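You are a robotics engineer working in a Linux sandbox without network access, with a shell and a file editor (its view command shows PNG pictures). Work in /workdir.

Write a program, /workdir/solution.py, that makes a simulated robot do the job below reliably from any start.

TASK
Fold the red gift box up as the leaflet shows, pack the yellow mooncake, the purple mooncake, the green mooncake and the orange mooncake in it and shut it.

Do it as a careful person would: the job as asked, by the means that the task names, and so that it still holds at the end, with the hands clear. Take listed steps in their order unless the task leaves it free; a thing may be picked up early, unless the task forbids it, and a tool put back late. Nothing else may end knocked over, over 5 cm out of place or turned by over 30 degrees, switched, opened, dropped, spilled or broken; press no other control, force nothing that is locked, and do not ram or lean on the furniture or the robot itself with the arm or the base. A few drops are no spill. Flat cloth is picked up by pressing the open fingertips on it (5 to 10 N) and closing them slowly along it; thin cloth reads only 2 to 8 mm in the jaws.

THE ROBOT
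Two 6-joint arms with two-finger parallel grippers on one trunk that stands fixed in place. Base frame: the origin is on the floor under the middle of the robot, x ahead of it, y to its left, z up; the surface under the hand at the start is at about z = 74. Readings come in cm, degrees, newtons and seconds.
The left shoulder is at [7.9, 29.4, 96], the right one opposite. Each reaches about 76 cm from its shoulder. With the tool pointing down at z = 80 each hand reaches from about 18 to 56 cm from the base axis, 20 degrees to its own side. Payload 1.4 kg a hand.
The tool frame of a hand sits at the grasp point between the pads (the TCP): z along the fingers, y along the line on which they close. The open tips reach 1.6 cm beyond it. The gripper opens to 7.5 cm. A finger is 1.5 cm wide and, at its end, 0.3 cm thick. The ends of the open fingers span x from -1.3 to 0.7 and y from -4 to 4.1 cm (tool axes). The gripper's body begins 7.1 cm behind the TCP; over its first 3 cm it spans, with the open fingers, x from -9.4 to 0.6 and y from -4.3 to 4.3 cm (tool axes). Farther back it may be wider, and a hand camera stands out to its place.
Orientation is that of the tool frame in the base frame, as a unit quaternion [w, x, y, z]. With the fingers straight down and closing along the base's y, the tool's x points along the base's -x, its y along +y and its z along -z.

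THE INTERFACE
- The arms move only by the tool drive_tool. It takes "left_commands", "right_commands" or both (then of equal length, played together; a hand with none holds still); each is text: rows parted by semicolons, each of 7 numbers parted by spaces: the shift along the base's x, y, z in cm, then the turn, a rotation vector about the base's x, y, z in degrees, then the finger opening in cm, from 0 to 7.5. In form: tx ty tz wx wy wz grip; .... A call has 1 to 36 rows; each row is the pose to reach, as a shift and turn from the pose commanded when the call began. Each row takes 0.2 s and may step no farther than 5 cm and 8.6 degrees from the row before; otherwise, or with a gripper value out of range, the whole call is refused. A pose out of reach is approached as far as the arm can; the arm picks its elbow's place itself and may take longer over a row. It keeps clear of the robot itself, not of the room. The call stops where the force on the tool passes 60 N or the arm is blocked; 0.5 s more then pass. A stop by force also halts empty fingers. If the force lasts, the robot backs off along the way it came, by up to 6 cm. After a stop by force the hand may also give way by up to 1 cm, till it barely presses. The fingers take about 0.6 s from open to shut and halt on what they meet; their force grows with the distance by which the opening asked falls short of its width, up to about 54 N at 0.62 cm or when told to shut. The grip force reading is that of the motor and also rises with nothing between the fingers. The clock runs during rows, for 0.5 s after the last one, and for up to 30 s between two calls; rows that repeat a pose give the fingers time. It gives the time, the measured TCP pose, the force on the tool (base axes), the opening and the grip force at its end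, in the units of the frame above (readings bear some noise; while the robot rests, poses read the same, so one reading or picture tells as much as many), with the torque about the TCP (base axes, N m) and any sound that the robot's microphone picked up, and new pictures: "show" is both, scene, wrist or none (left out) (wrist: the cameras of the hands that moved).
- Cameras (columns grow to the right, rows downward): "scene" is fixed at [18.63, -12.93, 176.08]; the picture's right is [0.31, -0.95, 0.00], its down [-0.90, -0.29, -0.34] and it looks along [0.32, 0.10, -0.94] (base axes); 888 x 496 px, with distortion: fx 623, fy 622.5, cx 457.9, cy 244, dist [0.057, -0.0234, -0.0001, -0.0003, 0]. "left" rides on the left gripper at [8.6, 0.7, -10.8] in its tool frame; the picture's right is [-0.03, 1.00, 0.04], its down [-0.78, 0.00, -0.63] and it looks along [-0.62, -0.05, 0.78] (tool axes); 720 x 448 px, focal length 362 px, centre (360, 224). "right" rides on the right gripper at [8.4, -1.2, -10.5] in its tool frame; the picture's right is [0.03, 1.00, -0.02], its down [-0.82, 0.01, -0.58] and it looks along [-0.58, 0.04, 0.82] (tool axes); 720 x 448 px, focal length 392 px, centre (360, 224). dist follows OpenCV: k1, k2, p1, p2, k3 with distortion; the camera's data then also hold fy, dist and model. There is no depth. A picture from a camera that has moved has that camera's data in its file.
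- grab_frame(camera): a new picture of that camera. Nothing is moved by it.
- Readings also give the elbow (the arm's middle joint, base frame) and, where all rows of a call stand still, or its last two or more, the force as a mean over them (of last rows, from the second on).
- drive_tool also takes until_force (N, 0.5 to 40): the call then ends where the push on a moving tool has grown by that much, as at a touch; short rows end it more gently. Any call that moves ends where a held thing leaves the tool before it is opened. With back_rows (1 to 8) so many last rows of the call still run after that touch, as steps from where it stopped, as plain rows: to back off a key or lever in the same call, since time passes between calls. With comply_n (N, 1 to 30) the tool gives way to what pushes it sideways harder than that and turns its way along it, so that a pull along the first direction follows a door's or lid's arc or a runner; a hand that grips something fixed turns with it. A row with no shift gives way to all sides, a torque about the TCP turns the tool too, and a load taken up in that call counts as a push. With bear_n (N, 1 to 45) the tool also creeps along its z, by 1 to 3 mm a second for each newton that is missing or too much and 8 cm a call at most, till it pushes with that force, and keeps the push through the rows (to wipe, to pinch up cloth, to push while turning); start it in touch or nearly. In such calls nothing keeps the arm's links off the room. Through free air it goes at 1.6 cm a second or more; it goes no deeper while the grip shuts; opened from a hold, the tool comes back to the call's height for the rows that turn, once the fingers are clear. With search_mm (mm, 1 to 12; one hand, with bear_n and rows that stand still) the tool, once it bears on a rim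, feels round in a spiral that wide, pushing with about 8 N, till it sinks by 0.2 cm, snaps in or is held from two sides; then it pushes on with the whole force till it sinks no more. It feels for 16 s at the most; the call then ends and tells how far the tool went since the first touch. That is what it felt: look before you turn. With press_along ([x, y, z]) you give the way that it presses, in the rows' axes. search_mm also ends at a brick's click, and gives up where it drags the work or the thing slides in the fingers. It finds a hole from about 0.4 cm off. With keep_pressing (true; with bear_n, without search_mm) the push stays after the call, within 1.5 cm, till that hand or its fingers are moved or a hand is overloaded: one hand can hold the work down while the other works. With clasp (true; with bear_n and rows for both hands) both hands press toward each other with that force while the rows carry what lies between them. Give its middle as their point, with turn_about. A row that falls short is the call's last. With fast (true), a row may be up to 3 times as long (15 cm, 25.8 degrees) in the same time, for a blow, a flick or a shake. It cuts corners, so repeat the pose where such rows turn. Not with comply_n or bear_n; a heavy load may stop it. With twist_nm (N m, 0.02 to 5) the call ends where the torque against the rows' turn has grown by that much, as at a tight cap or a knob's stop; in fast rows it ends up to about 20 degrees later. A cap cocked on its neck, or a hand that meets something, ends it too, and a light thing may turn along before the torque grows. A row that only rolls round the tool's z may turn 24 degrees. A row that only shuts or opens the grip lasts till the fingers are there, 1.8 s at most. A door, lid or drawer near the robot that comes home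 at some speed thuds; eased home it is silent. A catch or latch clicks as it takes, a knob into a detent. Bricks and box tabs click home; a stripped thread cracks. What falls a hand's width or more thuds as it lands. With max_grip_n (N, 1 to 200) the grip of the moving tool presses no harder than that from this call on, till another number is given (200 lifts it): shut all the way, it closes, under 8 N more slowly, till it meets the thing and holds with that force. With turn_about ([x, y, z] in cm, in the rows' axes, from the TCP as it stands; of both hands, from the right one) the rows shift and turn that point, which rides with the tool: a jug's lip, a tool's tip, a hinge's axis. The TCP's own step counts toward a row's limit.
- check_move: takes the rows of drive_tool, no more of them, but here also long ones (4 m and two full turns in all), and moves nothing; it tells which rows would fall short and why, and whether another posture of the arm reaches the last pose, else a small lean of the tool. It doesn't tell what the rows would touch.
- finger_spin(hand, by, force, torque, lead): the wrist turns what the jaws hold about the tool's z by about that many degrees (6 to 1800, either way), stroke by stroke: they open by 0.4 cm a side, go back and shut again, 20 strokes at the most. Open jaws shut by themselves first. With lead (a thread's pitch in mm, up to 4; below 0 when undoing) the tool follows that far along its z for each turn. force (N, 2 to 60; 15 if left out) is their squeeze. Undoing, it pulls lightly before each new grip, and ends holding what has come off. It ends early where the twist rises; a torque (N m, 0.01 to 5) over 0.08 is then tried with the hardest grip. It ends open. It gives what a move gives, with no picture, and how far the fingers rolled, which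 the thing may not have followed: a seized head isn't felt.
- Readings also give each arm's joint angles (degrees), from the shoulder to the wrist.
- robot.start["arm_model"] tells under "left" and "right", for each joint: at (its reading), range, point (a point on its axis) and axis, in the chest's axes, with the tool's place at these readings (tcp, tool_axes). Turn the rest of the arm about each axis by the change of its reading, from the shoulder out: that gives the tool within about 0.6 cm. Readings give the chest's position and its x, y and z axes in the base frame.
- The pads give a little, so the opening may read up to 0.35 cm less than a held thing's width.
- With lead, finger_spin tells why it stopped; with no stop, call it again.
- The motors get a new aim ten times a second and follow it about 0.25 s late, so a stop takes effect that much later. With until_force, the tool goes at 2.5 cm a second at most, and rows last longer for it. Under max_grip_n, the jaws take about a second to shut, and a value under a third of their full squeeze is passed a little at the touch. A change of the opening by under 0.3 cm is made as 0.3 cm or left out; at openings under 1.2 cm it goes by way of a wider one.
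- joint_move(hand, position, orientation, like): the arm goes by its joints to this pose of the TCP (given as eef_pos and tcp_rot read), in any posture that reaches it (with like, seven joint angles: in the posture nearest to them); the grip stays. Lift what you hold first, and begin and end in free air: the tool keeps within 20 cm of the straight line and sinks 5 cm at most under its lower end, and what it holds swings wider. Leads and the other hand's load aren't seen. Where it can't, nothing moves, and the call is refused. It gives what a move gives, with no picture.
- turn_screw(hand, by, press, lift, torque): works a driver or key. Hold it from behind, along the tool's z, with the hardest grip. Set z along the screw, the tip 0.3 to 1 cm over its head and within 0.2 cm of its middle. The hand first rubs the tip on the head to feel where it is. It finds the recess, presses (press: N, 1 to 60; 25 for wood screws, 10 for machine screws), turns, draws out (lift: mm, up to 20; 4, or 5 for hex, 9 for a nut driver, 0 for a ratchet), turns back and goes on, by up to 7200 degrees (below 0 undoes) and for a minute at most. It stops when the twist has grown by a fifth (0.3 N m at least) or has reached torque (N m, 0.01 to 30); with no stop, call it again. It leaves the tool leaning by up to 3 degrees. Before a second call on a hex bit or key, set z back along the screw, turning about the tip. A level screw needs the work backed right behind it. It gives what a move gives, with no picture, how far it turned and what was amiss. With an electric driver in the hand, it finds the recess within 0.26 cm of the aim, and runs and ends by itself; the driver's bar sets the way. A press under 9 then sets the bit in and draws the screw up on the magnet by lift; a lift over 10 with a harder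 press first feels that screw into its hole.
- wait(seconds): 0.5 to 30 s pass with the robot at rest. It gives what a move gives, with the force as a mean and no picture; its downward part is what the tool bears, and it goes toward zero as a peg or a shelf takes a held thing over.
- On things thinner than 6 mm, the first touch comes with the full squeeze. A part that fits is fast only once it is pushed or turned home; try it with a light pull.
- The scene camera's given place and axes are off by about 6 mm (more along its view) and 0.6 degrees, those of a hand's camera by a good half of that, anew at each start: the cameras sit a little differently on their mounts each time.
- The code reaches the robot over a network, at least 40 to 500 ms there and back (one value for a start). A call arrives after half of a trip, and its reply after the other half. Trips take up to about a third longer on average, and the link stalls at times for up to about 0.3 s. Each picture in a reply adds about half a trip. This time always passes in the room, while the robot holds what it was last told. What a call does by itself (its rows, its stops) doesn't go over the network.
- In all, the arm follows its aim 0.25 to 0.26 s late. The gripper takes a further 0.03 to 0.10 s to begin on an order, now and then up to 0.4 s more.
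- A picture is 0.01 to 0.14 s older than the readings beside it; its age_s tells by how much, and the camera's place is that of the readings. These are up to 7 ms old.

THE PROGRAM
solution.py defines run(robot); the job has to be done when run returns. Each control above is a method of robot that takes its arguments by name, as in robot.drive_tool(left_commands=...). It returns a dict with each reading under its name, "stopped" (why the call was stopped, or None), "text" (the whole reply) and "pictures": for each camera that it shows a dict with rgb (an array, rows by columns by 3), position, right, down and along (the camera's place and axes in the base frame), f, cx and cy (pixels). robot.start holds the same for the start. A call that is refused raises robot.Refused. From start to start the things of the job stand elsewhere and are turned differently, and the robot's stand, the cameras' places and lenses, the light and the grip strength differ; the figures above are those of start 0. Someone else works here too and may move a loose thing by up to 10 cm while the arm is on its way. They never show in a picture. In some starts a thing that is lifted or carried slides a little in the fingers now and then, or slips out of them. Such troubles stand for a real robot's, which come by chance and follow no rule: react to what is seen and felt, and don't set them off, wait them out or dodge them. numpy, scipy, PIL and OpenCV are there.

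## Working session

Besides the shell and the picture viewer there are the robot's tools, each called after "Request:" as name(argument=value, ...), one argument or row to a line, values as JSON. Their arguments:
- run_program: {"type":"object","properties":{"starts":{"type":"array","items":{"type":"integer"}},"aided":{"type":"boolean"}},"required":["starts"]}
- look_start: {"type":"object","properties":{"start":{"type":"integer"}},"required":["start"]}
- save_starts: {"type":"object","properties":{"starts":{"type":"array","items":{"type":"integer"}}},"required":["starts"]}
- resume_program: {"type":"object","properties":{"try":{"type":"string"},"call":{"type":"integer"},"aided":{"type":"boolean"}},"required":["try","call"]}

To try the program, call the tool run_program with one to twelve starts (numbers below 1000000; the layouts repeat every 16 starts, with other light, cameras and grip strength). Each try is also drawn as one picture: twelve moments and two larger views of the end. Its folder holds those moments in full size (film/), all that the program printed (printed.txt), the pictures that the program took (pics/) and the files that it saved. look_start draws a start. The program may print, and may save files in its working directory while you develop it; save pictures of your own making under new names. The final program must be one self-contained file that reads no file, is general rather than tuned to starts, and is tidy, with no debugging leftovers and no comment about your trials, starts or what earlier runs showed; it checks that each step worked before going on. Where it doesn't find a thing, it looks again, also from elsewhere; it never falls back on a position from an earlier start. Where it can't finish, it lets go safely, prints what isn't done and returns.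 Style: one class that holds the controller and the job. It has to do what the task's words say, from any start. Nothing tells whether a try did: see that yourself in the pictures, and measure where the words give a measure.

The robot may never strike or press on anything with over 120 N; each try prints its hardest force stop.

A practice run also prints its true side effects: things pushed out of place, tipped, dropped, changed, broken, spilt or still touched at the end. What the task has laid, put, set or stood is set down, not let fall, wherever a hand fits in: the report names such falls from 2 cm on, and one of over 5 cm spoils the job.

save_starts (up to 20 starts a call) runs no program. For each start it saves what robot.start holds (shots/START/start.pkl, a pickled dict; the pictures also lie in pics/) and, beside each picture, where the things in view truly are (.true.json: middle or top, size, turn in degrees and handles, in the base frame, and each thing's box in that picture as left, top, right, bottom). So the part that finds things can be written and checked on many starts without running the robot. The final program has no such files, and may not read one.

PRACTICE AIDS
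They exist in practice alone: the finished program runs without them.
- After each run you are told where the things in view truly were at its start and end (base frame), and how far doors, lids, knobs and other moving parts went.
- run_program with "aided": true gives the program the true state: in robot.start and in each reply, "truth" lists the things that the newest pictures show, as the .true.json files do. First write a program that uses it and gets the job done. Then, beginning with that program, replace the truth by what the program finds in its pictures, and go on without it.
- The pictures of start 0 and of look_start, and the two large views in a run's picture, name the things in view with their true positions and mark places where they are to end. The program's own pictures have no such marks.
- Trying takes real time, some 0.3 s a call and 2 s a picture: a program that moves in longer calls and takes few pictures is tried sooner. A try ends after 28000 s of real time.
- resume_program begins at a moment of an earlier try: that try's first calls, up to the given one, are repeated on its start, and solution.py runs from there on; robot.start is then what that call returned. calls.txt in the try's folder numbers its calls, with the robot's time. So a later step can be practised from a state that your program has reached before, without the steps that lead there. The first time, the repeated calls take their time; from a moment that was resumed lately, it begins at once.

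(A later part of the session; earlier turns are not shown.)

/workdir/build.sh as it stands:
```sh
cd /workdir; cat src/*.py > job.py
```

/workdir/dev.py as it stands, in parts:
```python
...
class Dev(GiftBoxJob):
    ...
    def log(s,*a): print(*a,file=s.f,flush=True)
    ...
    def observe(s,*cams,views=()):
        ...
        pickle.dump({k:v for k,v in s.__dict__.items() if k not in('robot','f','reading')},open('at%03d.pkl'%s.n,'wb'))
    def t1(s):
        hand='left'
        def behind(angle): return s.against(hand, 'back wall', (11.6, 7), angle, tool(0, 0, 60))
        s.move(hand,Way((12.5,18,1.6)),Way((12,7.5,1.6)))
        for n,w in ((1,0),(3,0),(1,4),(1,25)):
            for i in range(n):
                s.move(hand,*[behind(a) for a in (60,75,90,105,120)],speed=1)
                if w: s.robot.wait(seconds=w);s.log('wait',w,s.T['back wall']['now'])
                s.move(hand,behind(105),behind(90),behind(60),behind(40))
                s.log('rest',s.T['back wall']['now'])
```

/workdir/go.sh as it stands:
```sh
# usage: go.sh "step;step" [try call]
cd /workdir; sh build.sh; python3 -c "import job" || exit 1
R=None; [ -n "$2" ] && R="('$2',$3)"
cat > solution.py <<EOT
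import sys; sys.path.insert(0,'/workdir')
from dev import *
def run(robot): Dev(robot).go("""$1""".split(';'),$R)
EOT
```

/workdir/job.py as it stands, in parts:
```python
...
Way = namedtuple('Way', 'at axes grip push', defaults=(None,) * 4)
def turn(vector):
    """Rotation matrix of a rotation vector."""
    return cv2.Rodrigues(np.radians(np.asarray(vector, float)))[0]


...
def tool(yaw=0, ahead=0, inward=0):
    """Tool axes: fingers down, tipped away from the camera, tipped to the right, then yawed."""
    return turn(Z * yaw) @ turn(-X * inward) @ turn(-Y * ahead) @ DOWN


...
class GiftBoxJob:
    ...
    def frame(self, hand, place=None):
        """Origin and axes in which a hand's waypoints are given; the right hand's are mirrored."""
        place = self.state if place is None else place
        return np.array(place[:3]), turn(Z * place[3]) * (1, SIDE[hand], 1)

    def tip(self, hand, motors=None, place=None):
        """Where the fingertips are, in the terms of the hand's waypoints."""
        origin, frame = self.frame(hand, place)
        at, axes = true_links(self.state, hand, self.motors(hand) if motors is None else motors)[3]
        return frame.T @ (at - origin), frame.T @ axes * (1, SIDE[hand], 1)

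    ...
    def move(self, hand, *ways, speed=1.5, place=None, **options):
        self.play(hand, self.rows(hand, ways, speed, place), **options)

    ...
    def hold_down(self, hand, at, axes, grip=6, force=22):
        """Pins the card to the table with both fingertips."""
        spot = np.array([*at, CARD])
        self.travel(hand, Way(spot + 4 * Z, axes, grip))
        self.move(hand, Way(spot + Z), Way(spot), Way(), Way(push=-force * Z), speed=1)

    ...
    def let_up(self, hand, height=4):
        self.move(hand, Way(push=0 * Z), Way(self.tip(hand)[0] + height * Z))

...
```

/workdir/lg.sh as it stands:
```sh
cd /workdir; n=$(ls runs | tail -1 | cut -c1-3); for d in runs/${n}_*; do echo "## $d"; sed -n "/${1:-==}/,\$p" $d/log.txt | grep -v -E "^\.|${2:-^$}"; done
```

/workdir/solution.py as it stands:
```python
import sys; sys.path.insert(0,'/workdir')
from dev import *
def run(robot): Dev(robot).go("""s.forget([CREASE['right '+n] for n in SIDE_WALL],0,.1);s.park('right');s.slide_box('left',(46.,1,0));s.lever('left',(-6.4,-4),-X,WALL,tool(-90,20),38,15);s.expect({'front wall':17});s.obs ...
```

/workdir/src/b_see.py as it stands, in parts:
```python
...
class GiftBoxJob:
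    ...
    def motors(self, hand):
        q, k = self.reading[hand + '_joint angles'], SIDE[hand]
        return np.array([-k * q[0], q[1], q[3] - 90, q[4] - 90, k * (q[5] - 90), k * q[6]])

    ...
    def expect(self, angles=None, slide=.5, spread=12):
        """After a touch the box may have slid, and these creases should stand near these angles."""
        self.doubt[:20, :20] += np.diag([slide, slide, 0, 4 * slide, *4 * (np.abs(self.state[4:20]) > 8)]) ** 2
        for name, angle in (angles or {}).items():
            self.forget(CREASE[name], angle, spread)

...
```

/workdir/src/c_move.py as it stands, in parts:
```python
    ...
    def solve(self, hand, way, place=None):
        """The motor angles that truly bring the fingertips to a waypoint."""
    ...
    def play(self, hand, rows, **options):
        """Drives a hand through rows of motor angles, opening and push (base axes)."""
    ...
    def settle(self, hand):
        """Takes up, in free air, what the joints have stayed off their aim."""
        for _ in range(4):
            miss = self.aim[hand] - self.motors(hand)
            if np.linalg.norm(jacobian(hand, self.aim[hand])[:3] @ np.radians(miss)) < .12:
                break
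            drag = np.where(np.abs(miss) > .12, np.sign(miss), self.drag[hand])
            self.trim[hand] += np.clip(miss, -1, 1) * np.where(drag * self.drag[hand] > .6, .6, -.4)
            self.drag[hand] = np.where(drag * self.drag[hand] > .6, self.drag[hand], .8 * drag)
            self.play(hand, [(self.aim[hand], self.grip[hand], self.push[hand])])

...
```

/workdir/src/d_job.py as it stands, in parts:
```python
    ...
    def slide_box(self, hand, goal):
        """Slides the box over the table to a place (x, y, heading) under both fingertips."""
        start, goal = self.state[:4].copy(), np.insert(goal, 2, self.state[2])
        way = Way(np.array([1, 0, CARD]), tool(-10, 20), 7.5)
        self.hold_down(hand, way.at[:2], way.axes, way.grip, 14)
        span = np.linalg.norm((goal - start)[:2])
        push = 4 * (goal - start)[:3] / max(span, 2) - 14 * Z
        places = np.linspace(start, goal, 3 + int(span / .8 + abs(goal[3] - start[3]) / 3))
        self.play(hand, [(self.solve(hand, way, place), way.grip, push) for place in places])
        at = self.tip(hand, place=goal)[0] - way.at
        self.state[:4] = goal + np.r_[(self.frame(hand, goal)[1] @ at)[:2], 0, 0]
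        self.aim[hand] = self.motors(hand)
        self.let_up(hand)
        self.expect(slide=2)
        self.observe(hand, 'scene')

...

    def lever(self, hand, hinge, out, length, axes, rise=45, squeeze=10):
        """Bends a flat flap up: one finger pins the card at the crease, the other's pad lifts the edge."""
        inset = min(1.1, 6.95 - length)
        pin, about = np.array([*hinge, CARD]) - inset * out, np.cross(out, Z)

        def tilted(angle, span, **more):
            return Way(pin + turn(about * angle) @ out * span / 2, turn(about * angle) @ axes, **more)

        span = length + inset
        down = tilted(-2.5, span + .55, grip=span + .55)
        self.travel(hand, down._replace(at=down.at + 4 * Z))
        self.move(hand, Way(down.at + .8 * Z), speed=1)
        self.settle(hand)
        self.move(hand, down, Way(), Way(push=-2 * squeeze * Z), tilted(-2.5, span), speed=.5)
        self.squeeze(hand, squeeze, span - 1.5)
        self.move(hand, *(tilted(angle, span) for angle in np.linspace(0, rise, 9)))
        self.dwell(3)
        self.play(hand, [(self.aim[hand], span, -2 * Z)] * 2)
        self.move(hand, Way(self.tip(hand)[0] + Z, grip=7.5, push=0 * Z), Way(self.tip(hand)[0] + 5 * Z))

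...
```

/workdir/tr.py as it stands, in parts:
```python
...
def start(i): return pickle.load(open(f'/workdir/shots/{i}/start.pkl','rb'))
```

Request:
resume_program(
  try="029_start0",
  call=62,
  aided=true,
)

```text
start 0: the program ran to its end; ended at 177 s after 30 calls; force stops 1, the hardest at 66 N; side effects: moon box is still touched; picture: runs/043_start0/film.png
truly, at the start (base frame, cm): red gift box middle [41.1, 4.8, 74.2], turned -88.0 degrees; yellow mooncake middle [48.2, 31.4, 75.2], turned -49.0 degrees; red gift box inside top [41.5, 4.8, 74.3], turned -88.0 degrees; purple mooncake middle [59.1, -26.0, 75.2], turned -62.0 degrees; green mooncake middle [50.6, 41.9, 75.2], turned 158.0 degrees; orange mooncake middle [30.7, -20.9, 75.2], turned 83.0 degrees; red gift box right front ear middle [32.0, -7.8, 74.2], turned to -0.0 degrees (shut 90.0, open 0.0); red gift box front wall middle [31.6, 4.5, 74.2], turned to 0.0 degrees (shut 90.0, open 0.0); red gift box left front ear middle [31.3, 16.9, 74.2], turned to -0.0 degrees (shut 90.0, open 0.0); red gift box left wall top middle [40.6, 21.3, 74.2], turned to 0.0 degrees (shut 90.0, open 0.0); red gift box left outer wall middle [40.7, 17.8, 74.2], turned to 0.0 degrees (shut 90.0, open 0.0); red gift box left inner wall middle [40.5, 24.7, 74.2], turned to 0.0 degrees (shut 90.0, open 0.0); red gift box right outer wall middle [41.5, -8.2, 74.2], turned to 0.0 degrees (shut 90.0, open 0.0); red gift box right wall top middle [41.6, -11.7, 74.2], turned to 0.0 degrees (shut 90.0, open 0.0); red gift box right inner wall middle [41.7, -15.1, 74.2], turned to 0.0 degrees (shut 90.0, open 0.0); red gift box left back ear middle [50.1, 17.4, 74.2], turned to 0.0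 degrees (shut 90.0, open 0.0)
truly, at the end (base frame, cm): red gift box middle [41.4, 4.3, 74.2], turned -87.0 degrees; yellow mooncake middle [48.2, 31.4, 75.2], turned -49.0 degrees; red gift box inside top [41.8, 4.4, 74.3], turned -87.0 degrees; purple mooncake middle [59.1, -26.0, 75.2], turned -62.0 degrees; green mooncake middle [50.6, 41.9, 75.2], turned 158.0 degrees; orange mooncake middle [30.7, -20.9, 75.2], turned 83.0 degrees; red gift box front wall middle [31.9, 3.9, 74.2], turned to 0.0 degrees (shut 90.0, open 0.0); red gift box right outer wall middle [42.0, -8.7, 74.2], turned to 0.0 degrees (shut 90.0, open 0.0); red gift box right back ear middle [50.6, -7.6, 76.3], turned to 0.0 degrees (shut 90.0, open 0.0); red gift box left front ear middle [31.4, 16.2, 74.2], turned to 0.0 degrees (shut 90.0, open 0.0); red gift box back wall middle [50.1, 4.8, 76.4], turned to 43.7 degrees (shut 90.0, open 0.0); red gift box right wall top middle [42.2, -12.1, 74.2], turned to 0.0 degrees (shut 90.0, open 0.0); red gift box right inner wall middle [42.4, -15.6, 74.2], turned to 0.0 degrees (shut 90.0, open 0.0); red gift box right front ear middle [32.6, -8.5, 74.2], turned to 0.0 degrees (shut 90.0, open 0.0); red gift box right lid wing middle [57.5, -5.9, 82.9], turned to 0.0 degrees (shut 90.0, open 0.0); red gift box left outer wall middle [40.8, 17.3, 74.2], turned to 0.0 degrees (shut 90.0, open 0.0)
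truly, parts that move: red gift box right front ear turns from 90 (shut) to 0 (open) degrees: -0 at the start, -0 to -0 on the way, 0 at the end; red gift box front wall turns from 90 (shut) to 0 (open) degrees: 0 at the start, -0.1 to 0 on the way, 0 at the end; red gift box left front ear turns from 90 (shut) to 0 (open) degrees: -0 at the start, -0 to -0 on the way, 0 at the end; red gift box left wall top turns from 90 (shut) to 0 (open) degrees: 0 at the start, 0 to 0 on the way, -0 at the end; red gift box left outer wall turns from 90 (shut) to 0 (open) degrees: 0 at the start, 0 to 0.1 on the way, 0 at the end; red gift box left inner wall turns from 90 (shut) to 0 (open) degrees: 0 at the start, 0 to 0 on the way, -0 at the end; red gift box right outer wall turns from 90 (shut) to 0 (open) degrees: 0 at the start, 0 to 0 on the way, 0 at the end; red gift box right wall top turns from 90 (shut) to 0 (open) degrees: 0 at the start, 0 to 0 on the way, 0 at the end
```

```bash
cd /workdir && sh lg.sh == "settle|lever|squeeze"
```

```text
## runs/043_start0
== s.forget([CREASE['right '+n] for n in SIDE_WALL],0,.1) from call 62 t 116.5
== s.park('right') from call 62 t 116.5
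== s.slide_box('left',(46.,1,0)) from call 63 t 120.8
  64 travel l 0.5,0.3,3.8 e -0.5,0.3,-0.5 w7.5   LIM4 
  66 slide_box l 1.7,-1.0,0.1 e -4.4,2.6,-0.2 w7.4   box(41.3 4.4 74.2 3 t0) bw=44
  69 OBS ls 0.92 -0.0,-0.6,-0.2,-0.4 bw=45 llw=20 0.0s
== s.expect({'front wall':17}) from call 81 t 158.8
== s.observe('left','scene') from call 81 t 158.8
  83 OBS ls 0.93 -0.2,-0.5,-0.2,-0.3 bw=44 llw=20 0.1s
== s.push_front_wall('left') from call 83 t 158.8
  84 travel l -11.4,4.3,2.7 e -0.5,0.8,-0.7 w5.1   LIM4 
  87 push_fron l -11.1,3.9,1.5 e -0.2,0.4,1.1 w5.0   
   !! {'stopped': 'stopped in row 2 (left hand): the force on the tool passed its limit at 66 N (the readings are from after the stop); the commanded pose is now the measured one', 'stops so far': '1, the hardest at 66 N'}
  92 follow l -11.0,3.9,1.5 e 0.0,0.0,0.0 w5.1 F0.0  
EXC Unfinished('the left hand was stopped: stopped in row 2 (left hand): the force on the tool passed its limit at 66 N (the readings are from after the stop); the commanded pose is now the measured one') [('push_front_wall', 982), ('follow', 737), ('move', 730), ('play', 42), ('play', 691)]
```

```bash
cd /workdir && sed -n '/s.lever/,/expect/p' runs/043_start0/log.txt; grep -E "^(65|66) " runs/043_start0/joints.txt; python3 - <<'E'
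s=open('dev.py').read()
s=s[:s.index("    def t1(s)")]+'''    def t1(s):
        h='left'
        for axes,f,d in ((tool(0,0),7,(4,0,0)),(tool(0,0),7,(0,-4,0)),(tool(0,14),7,(-3,0,0)),(tool(0,14),7,(3,0,0))):
            s.hold_down(h,(0,0),axes,7.5,f);at=s.tip(h,s.aim[h])[0];p=s.state[:4].copy()
            for i in range(1,5):
                s.move(h,Way(at+np.array(d)*i/2.5),speed=.7);s.log('     F',s.reading['left_wrist_force'])
            s.state[:2]+=(s.frame(h)[1]@(s.tip(h)[0]-at))[:2];s.aim[h]=s.motors(h);s.let_up(h);s.expect(slide=2);s.observe(h,'scene')
'''
open('dev.py','w').write(s)
E
sh go.sh "s.t1()" 043_start0 63
```

```text
== s.lever('left',(-6.4,-4),-X,WALL,tool(-90,20),38,15) from call 69 t 133.9
. 70 travel l -9.7,-3.9,4.1 e -0.2,0.1,-0.1 w7.5   
  71 lever l -9.8,-4.0,0.9 e -0.3,-0.0,-0.1 w7.5   
  72 settle l -9.6,-3.8,0.8 e -0.1,0.2,-0.1 w7.5   
  73 settle l -9.5,-3.9,0.8 e -0.0,0.1,-0.1 w7.5   
  74 settle l -9.6,-4.0,0.8 e -0.1,0.0,-0.1 w7.5   
  75 settle l -9.5,-4.1,1.0 e 0.0,-0.1,0.1 w7.5   
  76 lever l -10.0,-3.7,-0.5 e -0.8,0.3,-0.7 w7.4   
  77 squeeze l -10.4,-3.7,-0.5 e -1.2,0.3,-0.7 w5.6   
  78 lever l -8.6,-4.0,1.5 e -0.1,0.0,-0.9 w5.3   
  80 lever l -9.2,-4.1,2.8 e -0.7,-0.1,0.4 w7.0   
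  81 lever l -9.6,-4.4,8.1 e -0.4,-0.3,0.3 w7.5   
== s.expect({'front wall':17}) from call 81 t 158.8
65 hold_down left -37.48 42.44 8.44 -68.83 12.03 26.89 -37.9 42.5 8.8 -68.9 12.0 27.4 -1.0 1.0 1.0 -1.0 1.0 1.0 0.0 0.0 -14.0
66 slide_box left -36.7 54.2 -14.17 -58.56 10.9 23.31 -36.3 53.9 -14.0 -47.6 6.9 21.0 0.93 1.0 -1.0 1.0 -1.0 -1.0 3.4 -2.1 -14.0
```

Request:
resume_program(
  try="043_start0",
  call=63,
  aided=true,
)

```text
start 0: the program ran to its end; ended at 167 s after 36 calls; force stops 0; side effects: none; picture: runs/044_start0/film.png
truly, at the start (base frame, cm): red gift box middle [41.1, 4.8, 74.2], turned -88.0 degrees; yellow mooncake middle [48.2, 31.4, 75.2], turned -49.0 degrees; red gift box inside top [41.5, 4.8, 74.3], turned -88.0 degrees; purple mooncake middle [59.1, -26.0, 75.2], turned -62.0 degrees; green mooncake middle [50.6, 41.9, 75.2], turned 158.0 degrees; orange mooncake middle [30.7, -20.9, 75.2], turned 83.0 degrees; red gift box right front ear middle [32.0, -7.8, 74.2], turned to -0.0 degrees (shut 90.0, open 0.0); red gift box front wall middle [31.6, 4.5, 74.2], turned to 0.0 degrees (shut 90.0, open 0.0); red gift box left front ear middle [31.3, 16.9, 74.2], turned to -0.0 degrees (shut 90.0, open 0.0); red gift box left wall top middle [40.6, 21.3, 74.2], turned to 0.0 degrees (shut 90.0, open 0.0); red gift box left outer wall middle [40.7, 17.8, 74.2], turned to 0.0 degrees (shut 90.0, open 0.0); red gift box left inner wall middle [40.5, 24.7, 74.2], turned to 0.0 degrees (shut 90.0, open 0.0); red gift box right outer wall middle [41.5, -8.2, 74.2], turned to 0.0 degrees (shut 90.0, open 0.0); red gift box right wall top middle [41.6, -11.7, 74.2], turned to 0.0 degrees (shut 90.0, open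 0.0); red gift box right inner wall middle [41.7, -15.1, 74.2], turned to 0.0 degrees (shut 90.0, open 0.0); red gift box left back ear middle [50.1, 17.4, 74.2], turned to 0.0 degrees (shut 90.0, open 0.0)
truly, at the end (base frame, cm): red gift box middle [43.1, 2.0, 74.2], turned -84.0 degrees; yellow mooncake middle [48.3, 31.6, 75.2], turned -47.0 degrees; red gift box inside top [43.5, 2.0, 74.3], turned -84.0 degrees; purple mooncake middle [59.1, -26.0, 75.2], turned -62.0 degrees; green mooncake middle [50.6, 41.9, 75.2], turned 158.0 degrees; orange mooncake middle [30.7, -20.9, 75.2], turned 83.0 degrees; red gift box back wall middle [51.9, 2.9, 76.3], turned to 41.5 degrees (shut 90.0, open 0.0); red gift box front wall middle [33.7, 0.9, 74.2], turned to 0.0 degrees (shut 90.0, open 0.0); red gift box left outer wall middle [41.7, 14.9, 74.2], turned to 0.0 degrees (shut 90.0, open 0.0); red gift box right outer wall middle [44.6, -10.9, 74.2], turned to 0.0 degrees (shut 90.0, open 0.0); red gift box left back ear middle [50.4, 15.2, 76.2], turned to 1.2 degrees (shut 90.0, open 0.0); red gift box right back ear middle [53.1, -9.4, 76.2], turned to 0.0 degrees (shut 90.0, open 0.0); red gift box lid middle [58.9, 3.7, 82.5], turned to -0.4 degrees (shut 90.0, open 0.0); red gift box left front ear middle [32.4, 13.2, 74.2], turned to 0.0 degrees (shut 90.0, open 0.0); red gift box right front ear middle [35.1, -11.3, 74.2], turned to 0.0 degrees (shut 90.0, open 0.0); red gift box left wall top middle [41.4, 18.4, 74.2], turned to 0.0 degrees (shut 90.0, open 0.0)
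truly, parts that move: red gift box right front ear turns from 90 (shut) to 0 (open) degrees: -0 at the start, -0 to -0 on the way, 0 at the end; red gift box front wall turns from 90 (shut) to 0 (open) degrees: 0 at the start, 0 to 0 on the way, 0 at the end; red gift box left front ear turns from 90 (shut) to 0 (open) degrees: -0 at the start, -0 to -0 on the way, 0 at the end; red gift box left wall top turns from 90 (shut) to 0 (open) degrees: 0 at the start, 0 to 0 on the way, 0 at the end; red gift box left outer wall turns from 90 (shut) to 0 (open) degrees: 0 at the start, 0 to 0 on the way, 0 at the end; red gift box left inner wall turns from 90 (shut) to 0 (open) degrees: 0 at the start, 0 to 0 on the way, -0 at the end; red gift box right outer wall turns from 90 (shut) to 0 (open) degrees: 0 at the start, 0 to 0 on the way, 0 at the end; red gift box right wall top turns from 90 (shut) to 0 (open) degrees: 0 at the start, 0 to 0 on the way, 0 at the end
```

```bash
cd /workdir && sh lg.sh == "settle|lever|squeeze"
```

```text
## runs/044_start0
== s.t1() from call 63 t 120.8
  64 travel l -0.7,0.1,3.9 e -0.7,0.1,-0.4 w7.5   LIM4 
  66 t1 l -0.1,-0.2,0.1 e -1.7,-0.2,-0.2 w7.5   
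     F [-5.2, 0.4, 7.2]
  67 t1 l 0.9,0.0,0.1 e -2.3,0.0,-0.2 w7.5   box(41.5 5.0 74.2 3 t0)
     F [-6.4, 1.5, 5.7]
  68 t1 l 2.2,0.1,0.1 e -2.6,0.1,-0.2 w7.5   box(42.5 5.1 74.2 4 t0) bw=44
     F [-8.3, 1.6, 7.0]
  69 t1 l 3.8,0.2,0.1 e -2.6,0.2,-0.2 w7.5   box(43.7 5.1 74.2 5 t0) yel(48.3 31.5 75.2 -47 t0)
     F [-6.9, 3.1, 7.4]
  72 OBS ls 0.91 -0.0,-0.3,-0.2,-0.2 bw=43 llw=21 0.0s
  75 t1 l 0.1,-0.2,0.2 e 0.1,1.4,-0.1 w7.4   
     F [-3.2, 6.0, 8.3]
  76 t1 l 0.1,-1.2,0.3 e 0.1,2.0,0.0 w7.4   box(43.8 4.4 74.2 5 t0)
     F [-4.4, 6.4, 8.4]
  77 t1 l 0.1,-2.8,0.4 e 0.1,2.0,0.1 w7.4   box(44.0 3.2 74.2 5 t0)
     F [-3.4, 5.4, 7.5]
  78 t1 l 0.2,-4.1,0.3 e 0.2,2.3,0.0 w7.4   box(44.1 2.1 74.2 5 t0) bw=42
     F [-3.5, 6.7, 8.3]
  81 OBS ls 0.89 -0.2,-0.5,-0.2,0.1 bw=42 llw=20 0.0s
  84 t1 l -0.1,-0.1,0.4 e 1.1,-0.1,0.1 w7.5   
     F [4.7, -1.7, 4.7]
  85 t1 l -0.8,-0.1,0.3 e 1.6,-0.1,0.0 w7.5   box(43.7 2.0 74.2 6 t0)
     F [4.2, -1.5, 5.5]
  86 t1 l -1.8,-0.1,0.4 e 1.8,-0.1,0.1 w7.5   box(43.2 2.0 74.2 6 t0)
     F [5.6, -1.8, 4.0]
  87 t1 l -3.0,-0.1,0.3 e 1.8,-0.1,0.0 w7.5   box(42.6 1.9 74.2 6 t0)
     F [5.2, -1.2, 3.7]
  90 OBS ls 0.87 0.1,-0.5,-0.1,-0.0 bw=42 llw=20 0.0s
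  93 t1 l 0.1,0.0,0.1 e -1.1,0.0,-0.2 w7.5   
     F [-4.1, 1.9, 8.9]
  94 t1 l 0.2,0.1,0.1 e -2.2,0.1,-0.2 w7.5   
     F [-4.9, 1.5, 8.9]
  95 t1 l 0.3,0.1,0.0 e -3.3,0.1,-0.3 w7.5   
     F [-6.7, 2.5, 9.8]
  96 t1 l 0.9,0.1,0.0 e -3.9,0.1,-0.3 w7.5   box(43.0 2.0 74.2 6 t0)
     F [-8.6, 1.9, 9.3]
  99 OBS ls 0.87 -0.1,-0.5,-0.2,0.1 bw=42 llw=19 0.0s
```

```bash
cd /workdir && python3 - <<'E'
s=open('src/d_job.py').read()
s=s.replace("way = Way(np.array([1, 0, CARD]), tool(-10, 20), 7.5)","way = Way(np.array([FLOOR_X - 1.2, 0, CARD]), tool(0, 20), 7.5)")
a=s.index("        self.hold_down(hand, way.at[:2], way.axes, way.grip, 14)"); b=s.index("        at = self.tip(hand, place=goal)")
s=s[:a]+'''        self.hold_down(hand, way.at[:2], way.axes, way.grip, 7)
        span = goal[:3] + turn(Z * goal[3]) @ way.at - start[:3] - turn(Z * start[3]) @ way.at
        push = 6 * span / np.linalg.norm(span) - 7 * Z
        places = np.linspace(start, goal, 3 + int(np.linalg.norm(span) / .8 + abs(goal[3] - start[3]) / 3))
        self.play(hand, [(self.solve(hand, way, place), way.grip, push) for place in places])
'''+s[b:]
s=s.replace("axes, rise=45, squeeze=10):","axes, rise=45, squeeze=9):")
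s=s.replace("Way(push=-2 * squeeze * Z), tilted(-2.5, span)","Way(push=-26 * Z), tilted(-2.5, span)")
s=s.replace("for angle in np.linspace(0, rise, 9)))","for angle in np.r_[-2.5:4:.4, 5:rise:9j]))")
open('src/d_job.py','w').write(s)
s=open('src/c_move.py').read()
s=s.replace("            self.trim[hand] += np.clip(miss, -1, 1) * np.where(drag * self.drag[hand] > .6, .6, -.4)\n","            self.trim[hand] += np.clip(miss, -1, 1) * np.where(drag * self.drag[hand] > .6, .6, -.4)\n")
open('src/c_move.py','w').write(s)
E
sh go.sh "s.slide_box('left',(46.,-1,0));s.lever('left',(-6.4,-4),-X,WALL,tool(-90,20),38);s.expect({'front wall':17});s.observe('left','scene');assert s.angle('front wall')>9;s.push_front_wall('left');s.push_back_wall('left',138);s.park('right');s.lever('left',(-2.5,16.8),Y,6.1,tool(0,25));s.expect({'left inner wall':20});s.observe('left','scene');s.hold_floor('right');s.fold_ear('left','front');s.fold_ear('left','back');s.raise_side('left');s.roll_side('left')" 043_start0 63
```

```text
(no output)
```

Request:
resume_program(
  try="043_start0",
  call=63,
  aided=true,
)

```text
start 0: the program ran to its end; ended at 162 s after 20 calls; force stops 0; side effects: none; picture: runs/045_start0/film.png
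truly, at the start (base frame, cm): red gift box middle [41.1, 4.8, 74.2], turned -88.0 degrees; yellow mooncake middle [48.2, 31.4, 75.2], turned -49.0 degrees; red gift box inside top [41.5, 4.8, 74.3], turned -88.0 degrees; purple mooncake middle [59.1, -26.0, 75.2], turned -62.0 degrees; green mooncake middle [50.6, 41.9, 75.2], turned 158.0 degrees; orange mooncake middle [30.7, -20.9, 75.2], turned 83.0 degrees; red gift box right front ear middle [32.0, -7.8, 74.2], turned to -0.0 degrees (shut 90.0, open 0.0); red gift box front wall middle [31.6, 4.5, 74.2], turned to 0.0 degrees (shut 90.0, open 0.0); red gift box left front ear middle [31.3, 16.9, 74.2], turned to -0.0 degrees (shut 90.0, open 0.0); red gift box left wall top middle [40.6, 21.3, 74.2], turned to 0.0 degrees (shut 90.0, open 0.0); red gift box left outer wall middle [40.7, 17.8, 74.2], turned to 0.0 degrees (shut 90.0, open 0.0); red gift box left inner wall middle [40.5, 24.7, 74.2], turned to 0.0 degrees (shut 90.0, open 0.0); red gift box right outer wall middle [41.5, -8.2, 74.2], turned to 0.0 degrees (shut 90.0, open 0.0); red gift box right wall top middle [41.6, -11.7, 74.2], turned to 0.0 degrees (shut 90.0, open 0.0); red gift box right inner wall middle [41.7, -15.1, 74.2], turned to 0.0 degrees (shut 90.0, open 0.0); red gift box left back ear middle [50.1, 17.4, 74.2], turned to 0.0 degrees (shut 90.0, open 0.0)
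truly, at the end (base frame, cm): red gift box middle [47.6, -0.3, 74.2], turned -87.0 degrees; yellow mooncake middle [48.2, 31.4, 75.2], turned -49.0 degrees; red gift box inside top [48.0, -0.2, 74.3], turned -87.0 degrees; purple mooncake middle [59.1, -26.0, 75.2], turned -62.0 degrees; green mooncake middle [50.6, 41.9, 75.2], turned 158.0 degrees; orange mooncake middle [30.7, -20.9, 75.2], turned 83.0 degrees; red gift box front wall middle [38.1, -0.8, 74.2], turned to 0.1 degrees (shut 90.0, open 0.0); red gift box right front ear middle [38.9, -13.1, 74.2], turned to 0.0 degrees (shut 90.0, open 0.0); red gift box right outer wall middle [48.3, -13.2, 74.2], turned to 0.1 degrees (shut 90.0, open 0.0); red gift box left front ear middle [37.5, 11.6, 74.2], turned to 0.0 degrees (shut 90.0, open 0.0); red gift box right wall top middle [48.5, -16.7, 74.2], turned to -0.0 degrees (shut 90.0, open 0.0); red gift box back wall middle [56.5, 0.2, 76.1], turned to 37.0 degrees (shut 90.0, open 0.0); red gift box left outer wall middle [46.9, 12.7, 74.2], turned to 0.2 degrees (shut 90.0, open 0.0); red gift box right inner wall middle [48.7, -20.2, 74.2], turned to -0.0 degrees (shut 90.0, open 0.0); red gift box right back ear middle [57.1, -12.1, 76.0], turned to 0.0 degrees (shut 90.0, open 0.0); red gift box left wall top middle [46.7, 16.2, 74.2], turned to 0.0 degrees (shut 90.0, open 0.0)
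truly, parts that move: red gift box right front ear turns from 90 (shut) to 0 (open) degrees: -0 at the start, -0 to -0 on the way, 0 at the end; red gift box front wall turns from 90 (shut) to 0 (open) degrees: 0 at the start, -0.2 to 0.1 on the way, 0.1 at the end; red gift box left front ear turns from 90 (shut) to 0 (open) degrees: -0 at the start, -0 to -0 on the way, 0 at the end; red gift box left wall top turns from 90 (shut) to 0 (open) degrees: 0 at the start, 0 to 0 on the way, 0 at the end; red gift box left outer wall turns from 90 (shut) to 0 (open) degrees: 0 at the start, 0 to 0.2 on the way, 0.2 at the end; red gift box left inner wall turns from 90 (shut) to 0 (open) degrees: 0 at the start, 0 to 0 on the way, -0 at the end; red gift box right outer wall turns from 90 (shut) to 0 (open) degrees: 0 at the start, 0 to 0.1 on the way, 0.1 at the end; red gift box right wall top turns from 90 (shut) to 0 (open) degrees: 0 at the start, 0 to 0 on the way, -0 at the end
```

```bash
cd /workdir && sh lg.sh == "settle|expect|s.observe|assert|follow.*fw=[0-9]*$" | cut -c1-170
```

```text
## runs/045_start0
== s.slide_box('left',(46.,-1,0)) from call 63 t 120.8
  64 travel l 4.6,0.2,3.8 e -0.6,0.2,-0.5 w7.5   LIM4 
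  66 slide_box l 12.1,-7.9,0.6 e 1.9,-2.1,0.3 w7.5   box(47.2 0.1 74.3 4 t1) bw=37
  67 let_up l 5.7,-0.4,5.2 e 0.5,-0.4,0.5 w7.5   box(47.6 -0.3 74.2 3 t0)
  69 OBS ls 0.86 0.1,-0.6,-0.2,0.3 bw=38 llw=20 0.0s
== s.lever('left',(-6.4,-4),-X,WALL,tool(-90,20),38) from call 69 t 133.8
  71 lever l -9.8,-4.0,0.8 e -0.3,-0.0,-0.1 w7.5   
  76 lever l -9.8,-3.8,-0.5 e -0.6,0.2,-0.7 w7.4   
  77 squeeze l -10.4,-3.7,-0.6 e -1.2,0.3,-0.8 w5.4   
  78 lever l -9.1,-3.5,1.4 e -0.4,0.2,-1.2 w5.4   LIM34 
  80 lever l -9.7,-3.5,2.5 e -0.9,0.2,-0.1 w6.9   LIM34 
  81 lever l -10.0,-3.8,7.6 e -0.3,-0.3,0.1 w7.5   
  83 OBS ls 0.85 -0.2,-0.6,-0.2,0.0 bw=37 llw=20 0.1s
EXC AssertionError() []
```

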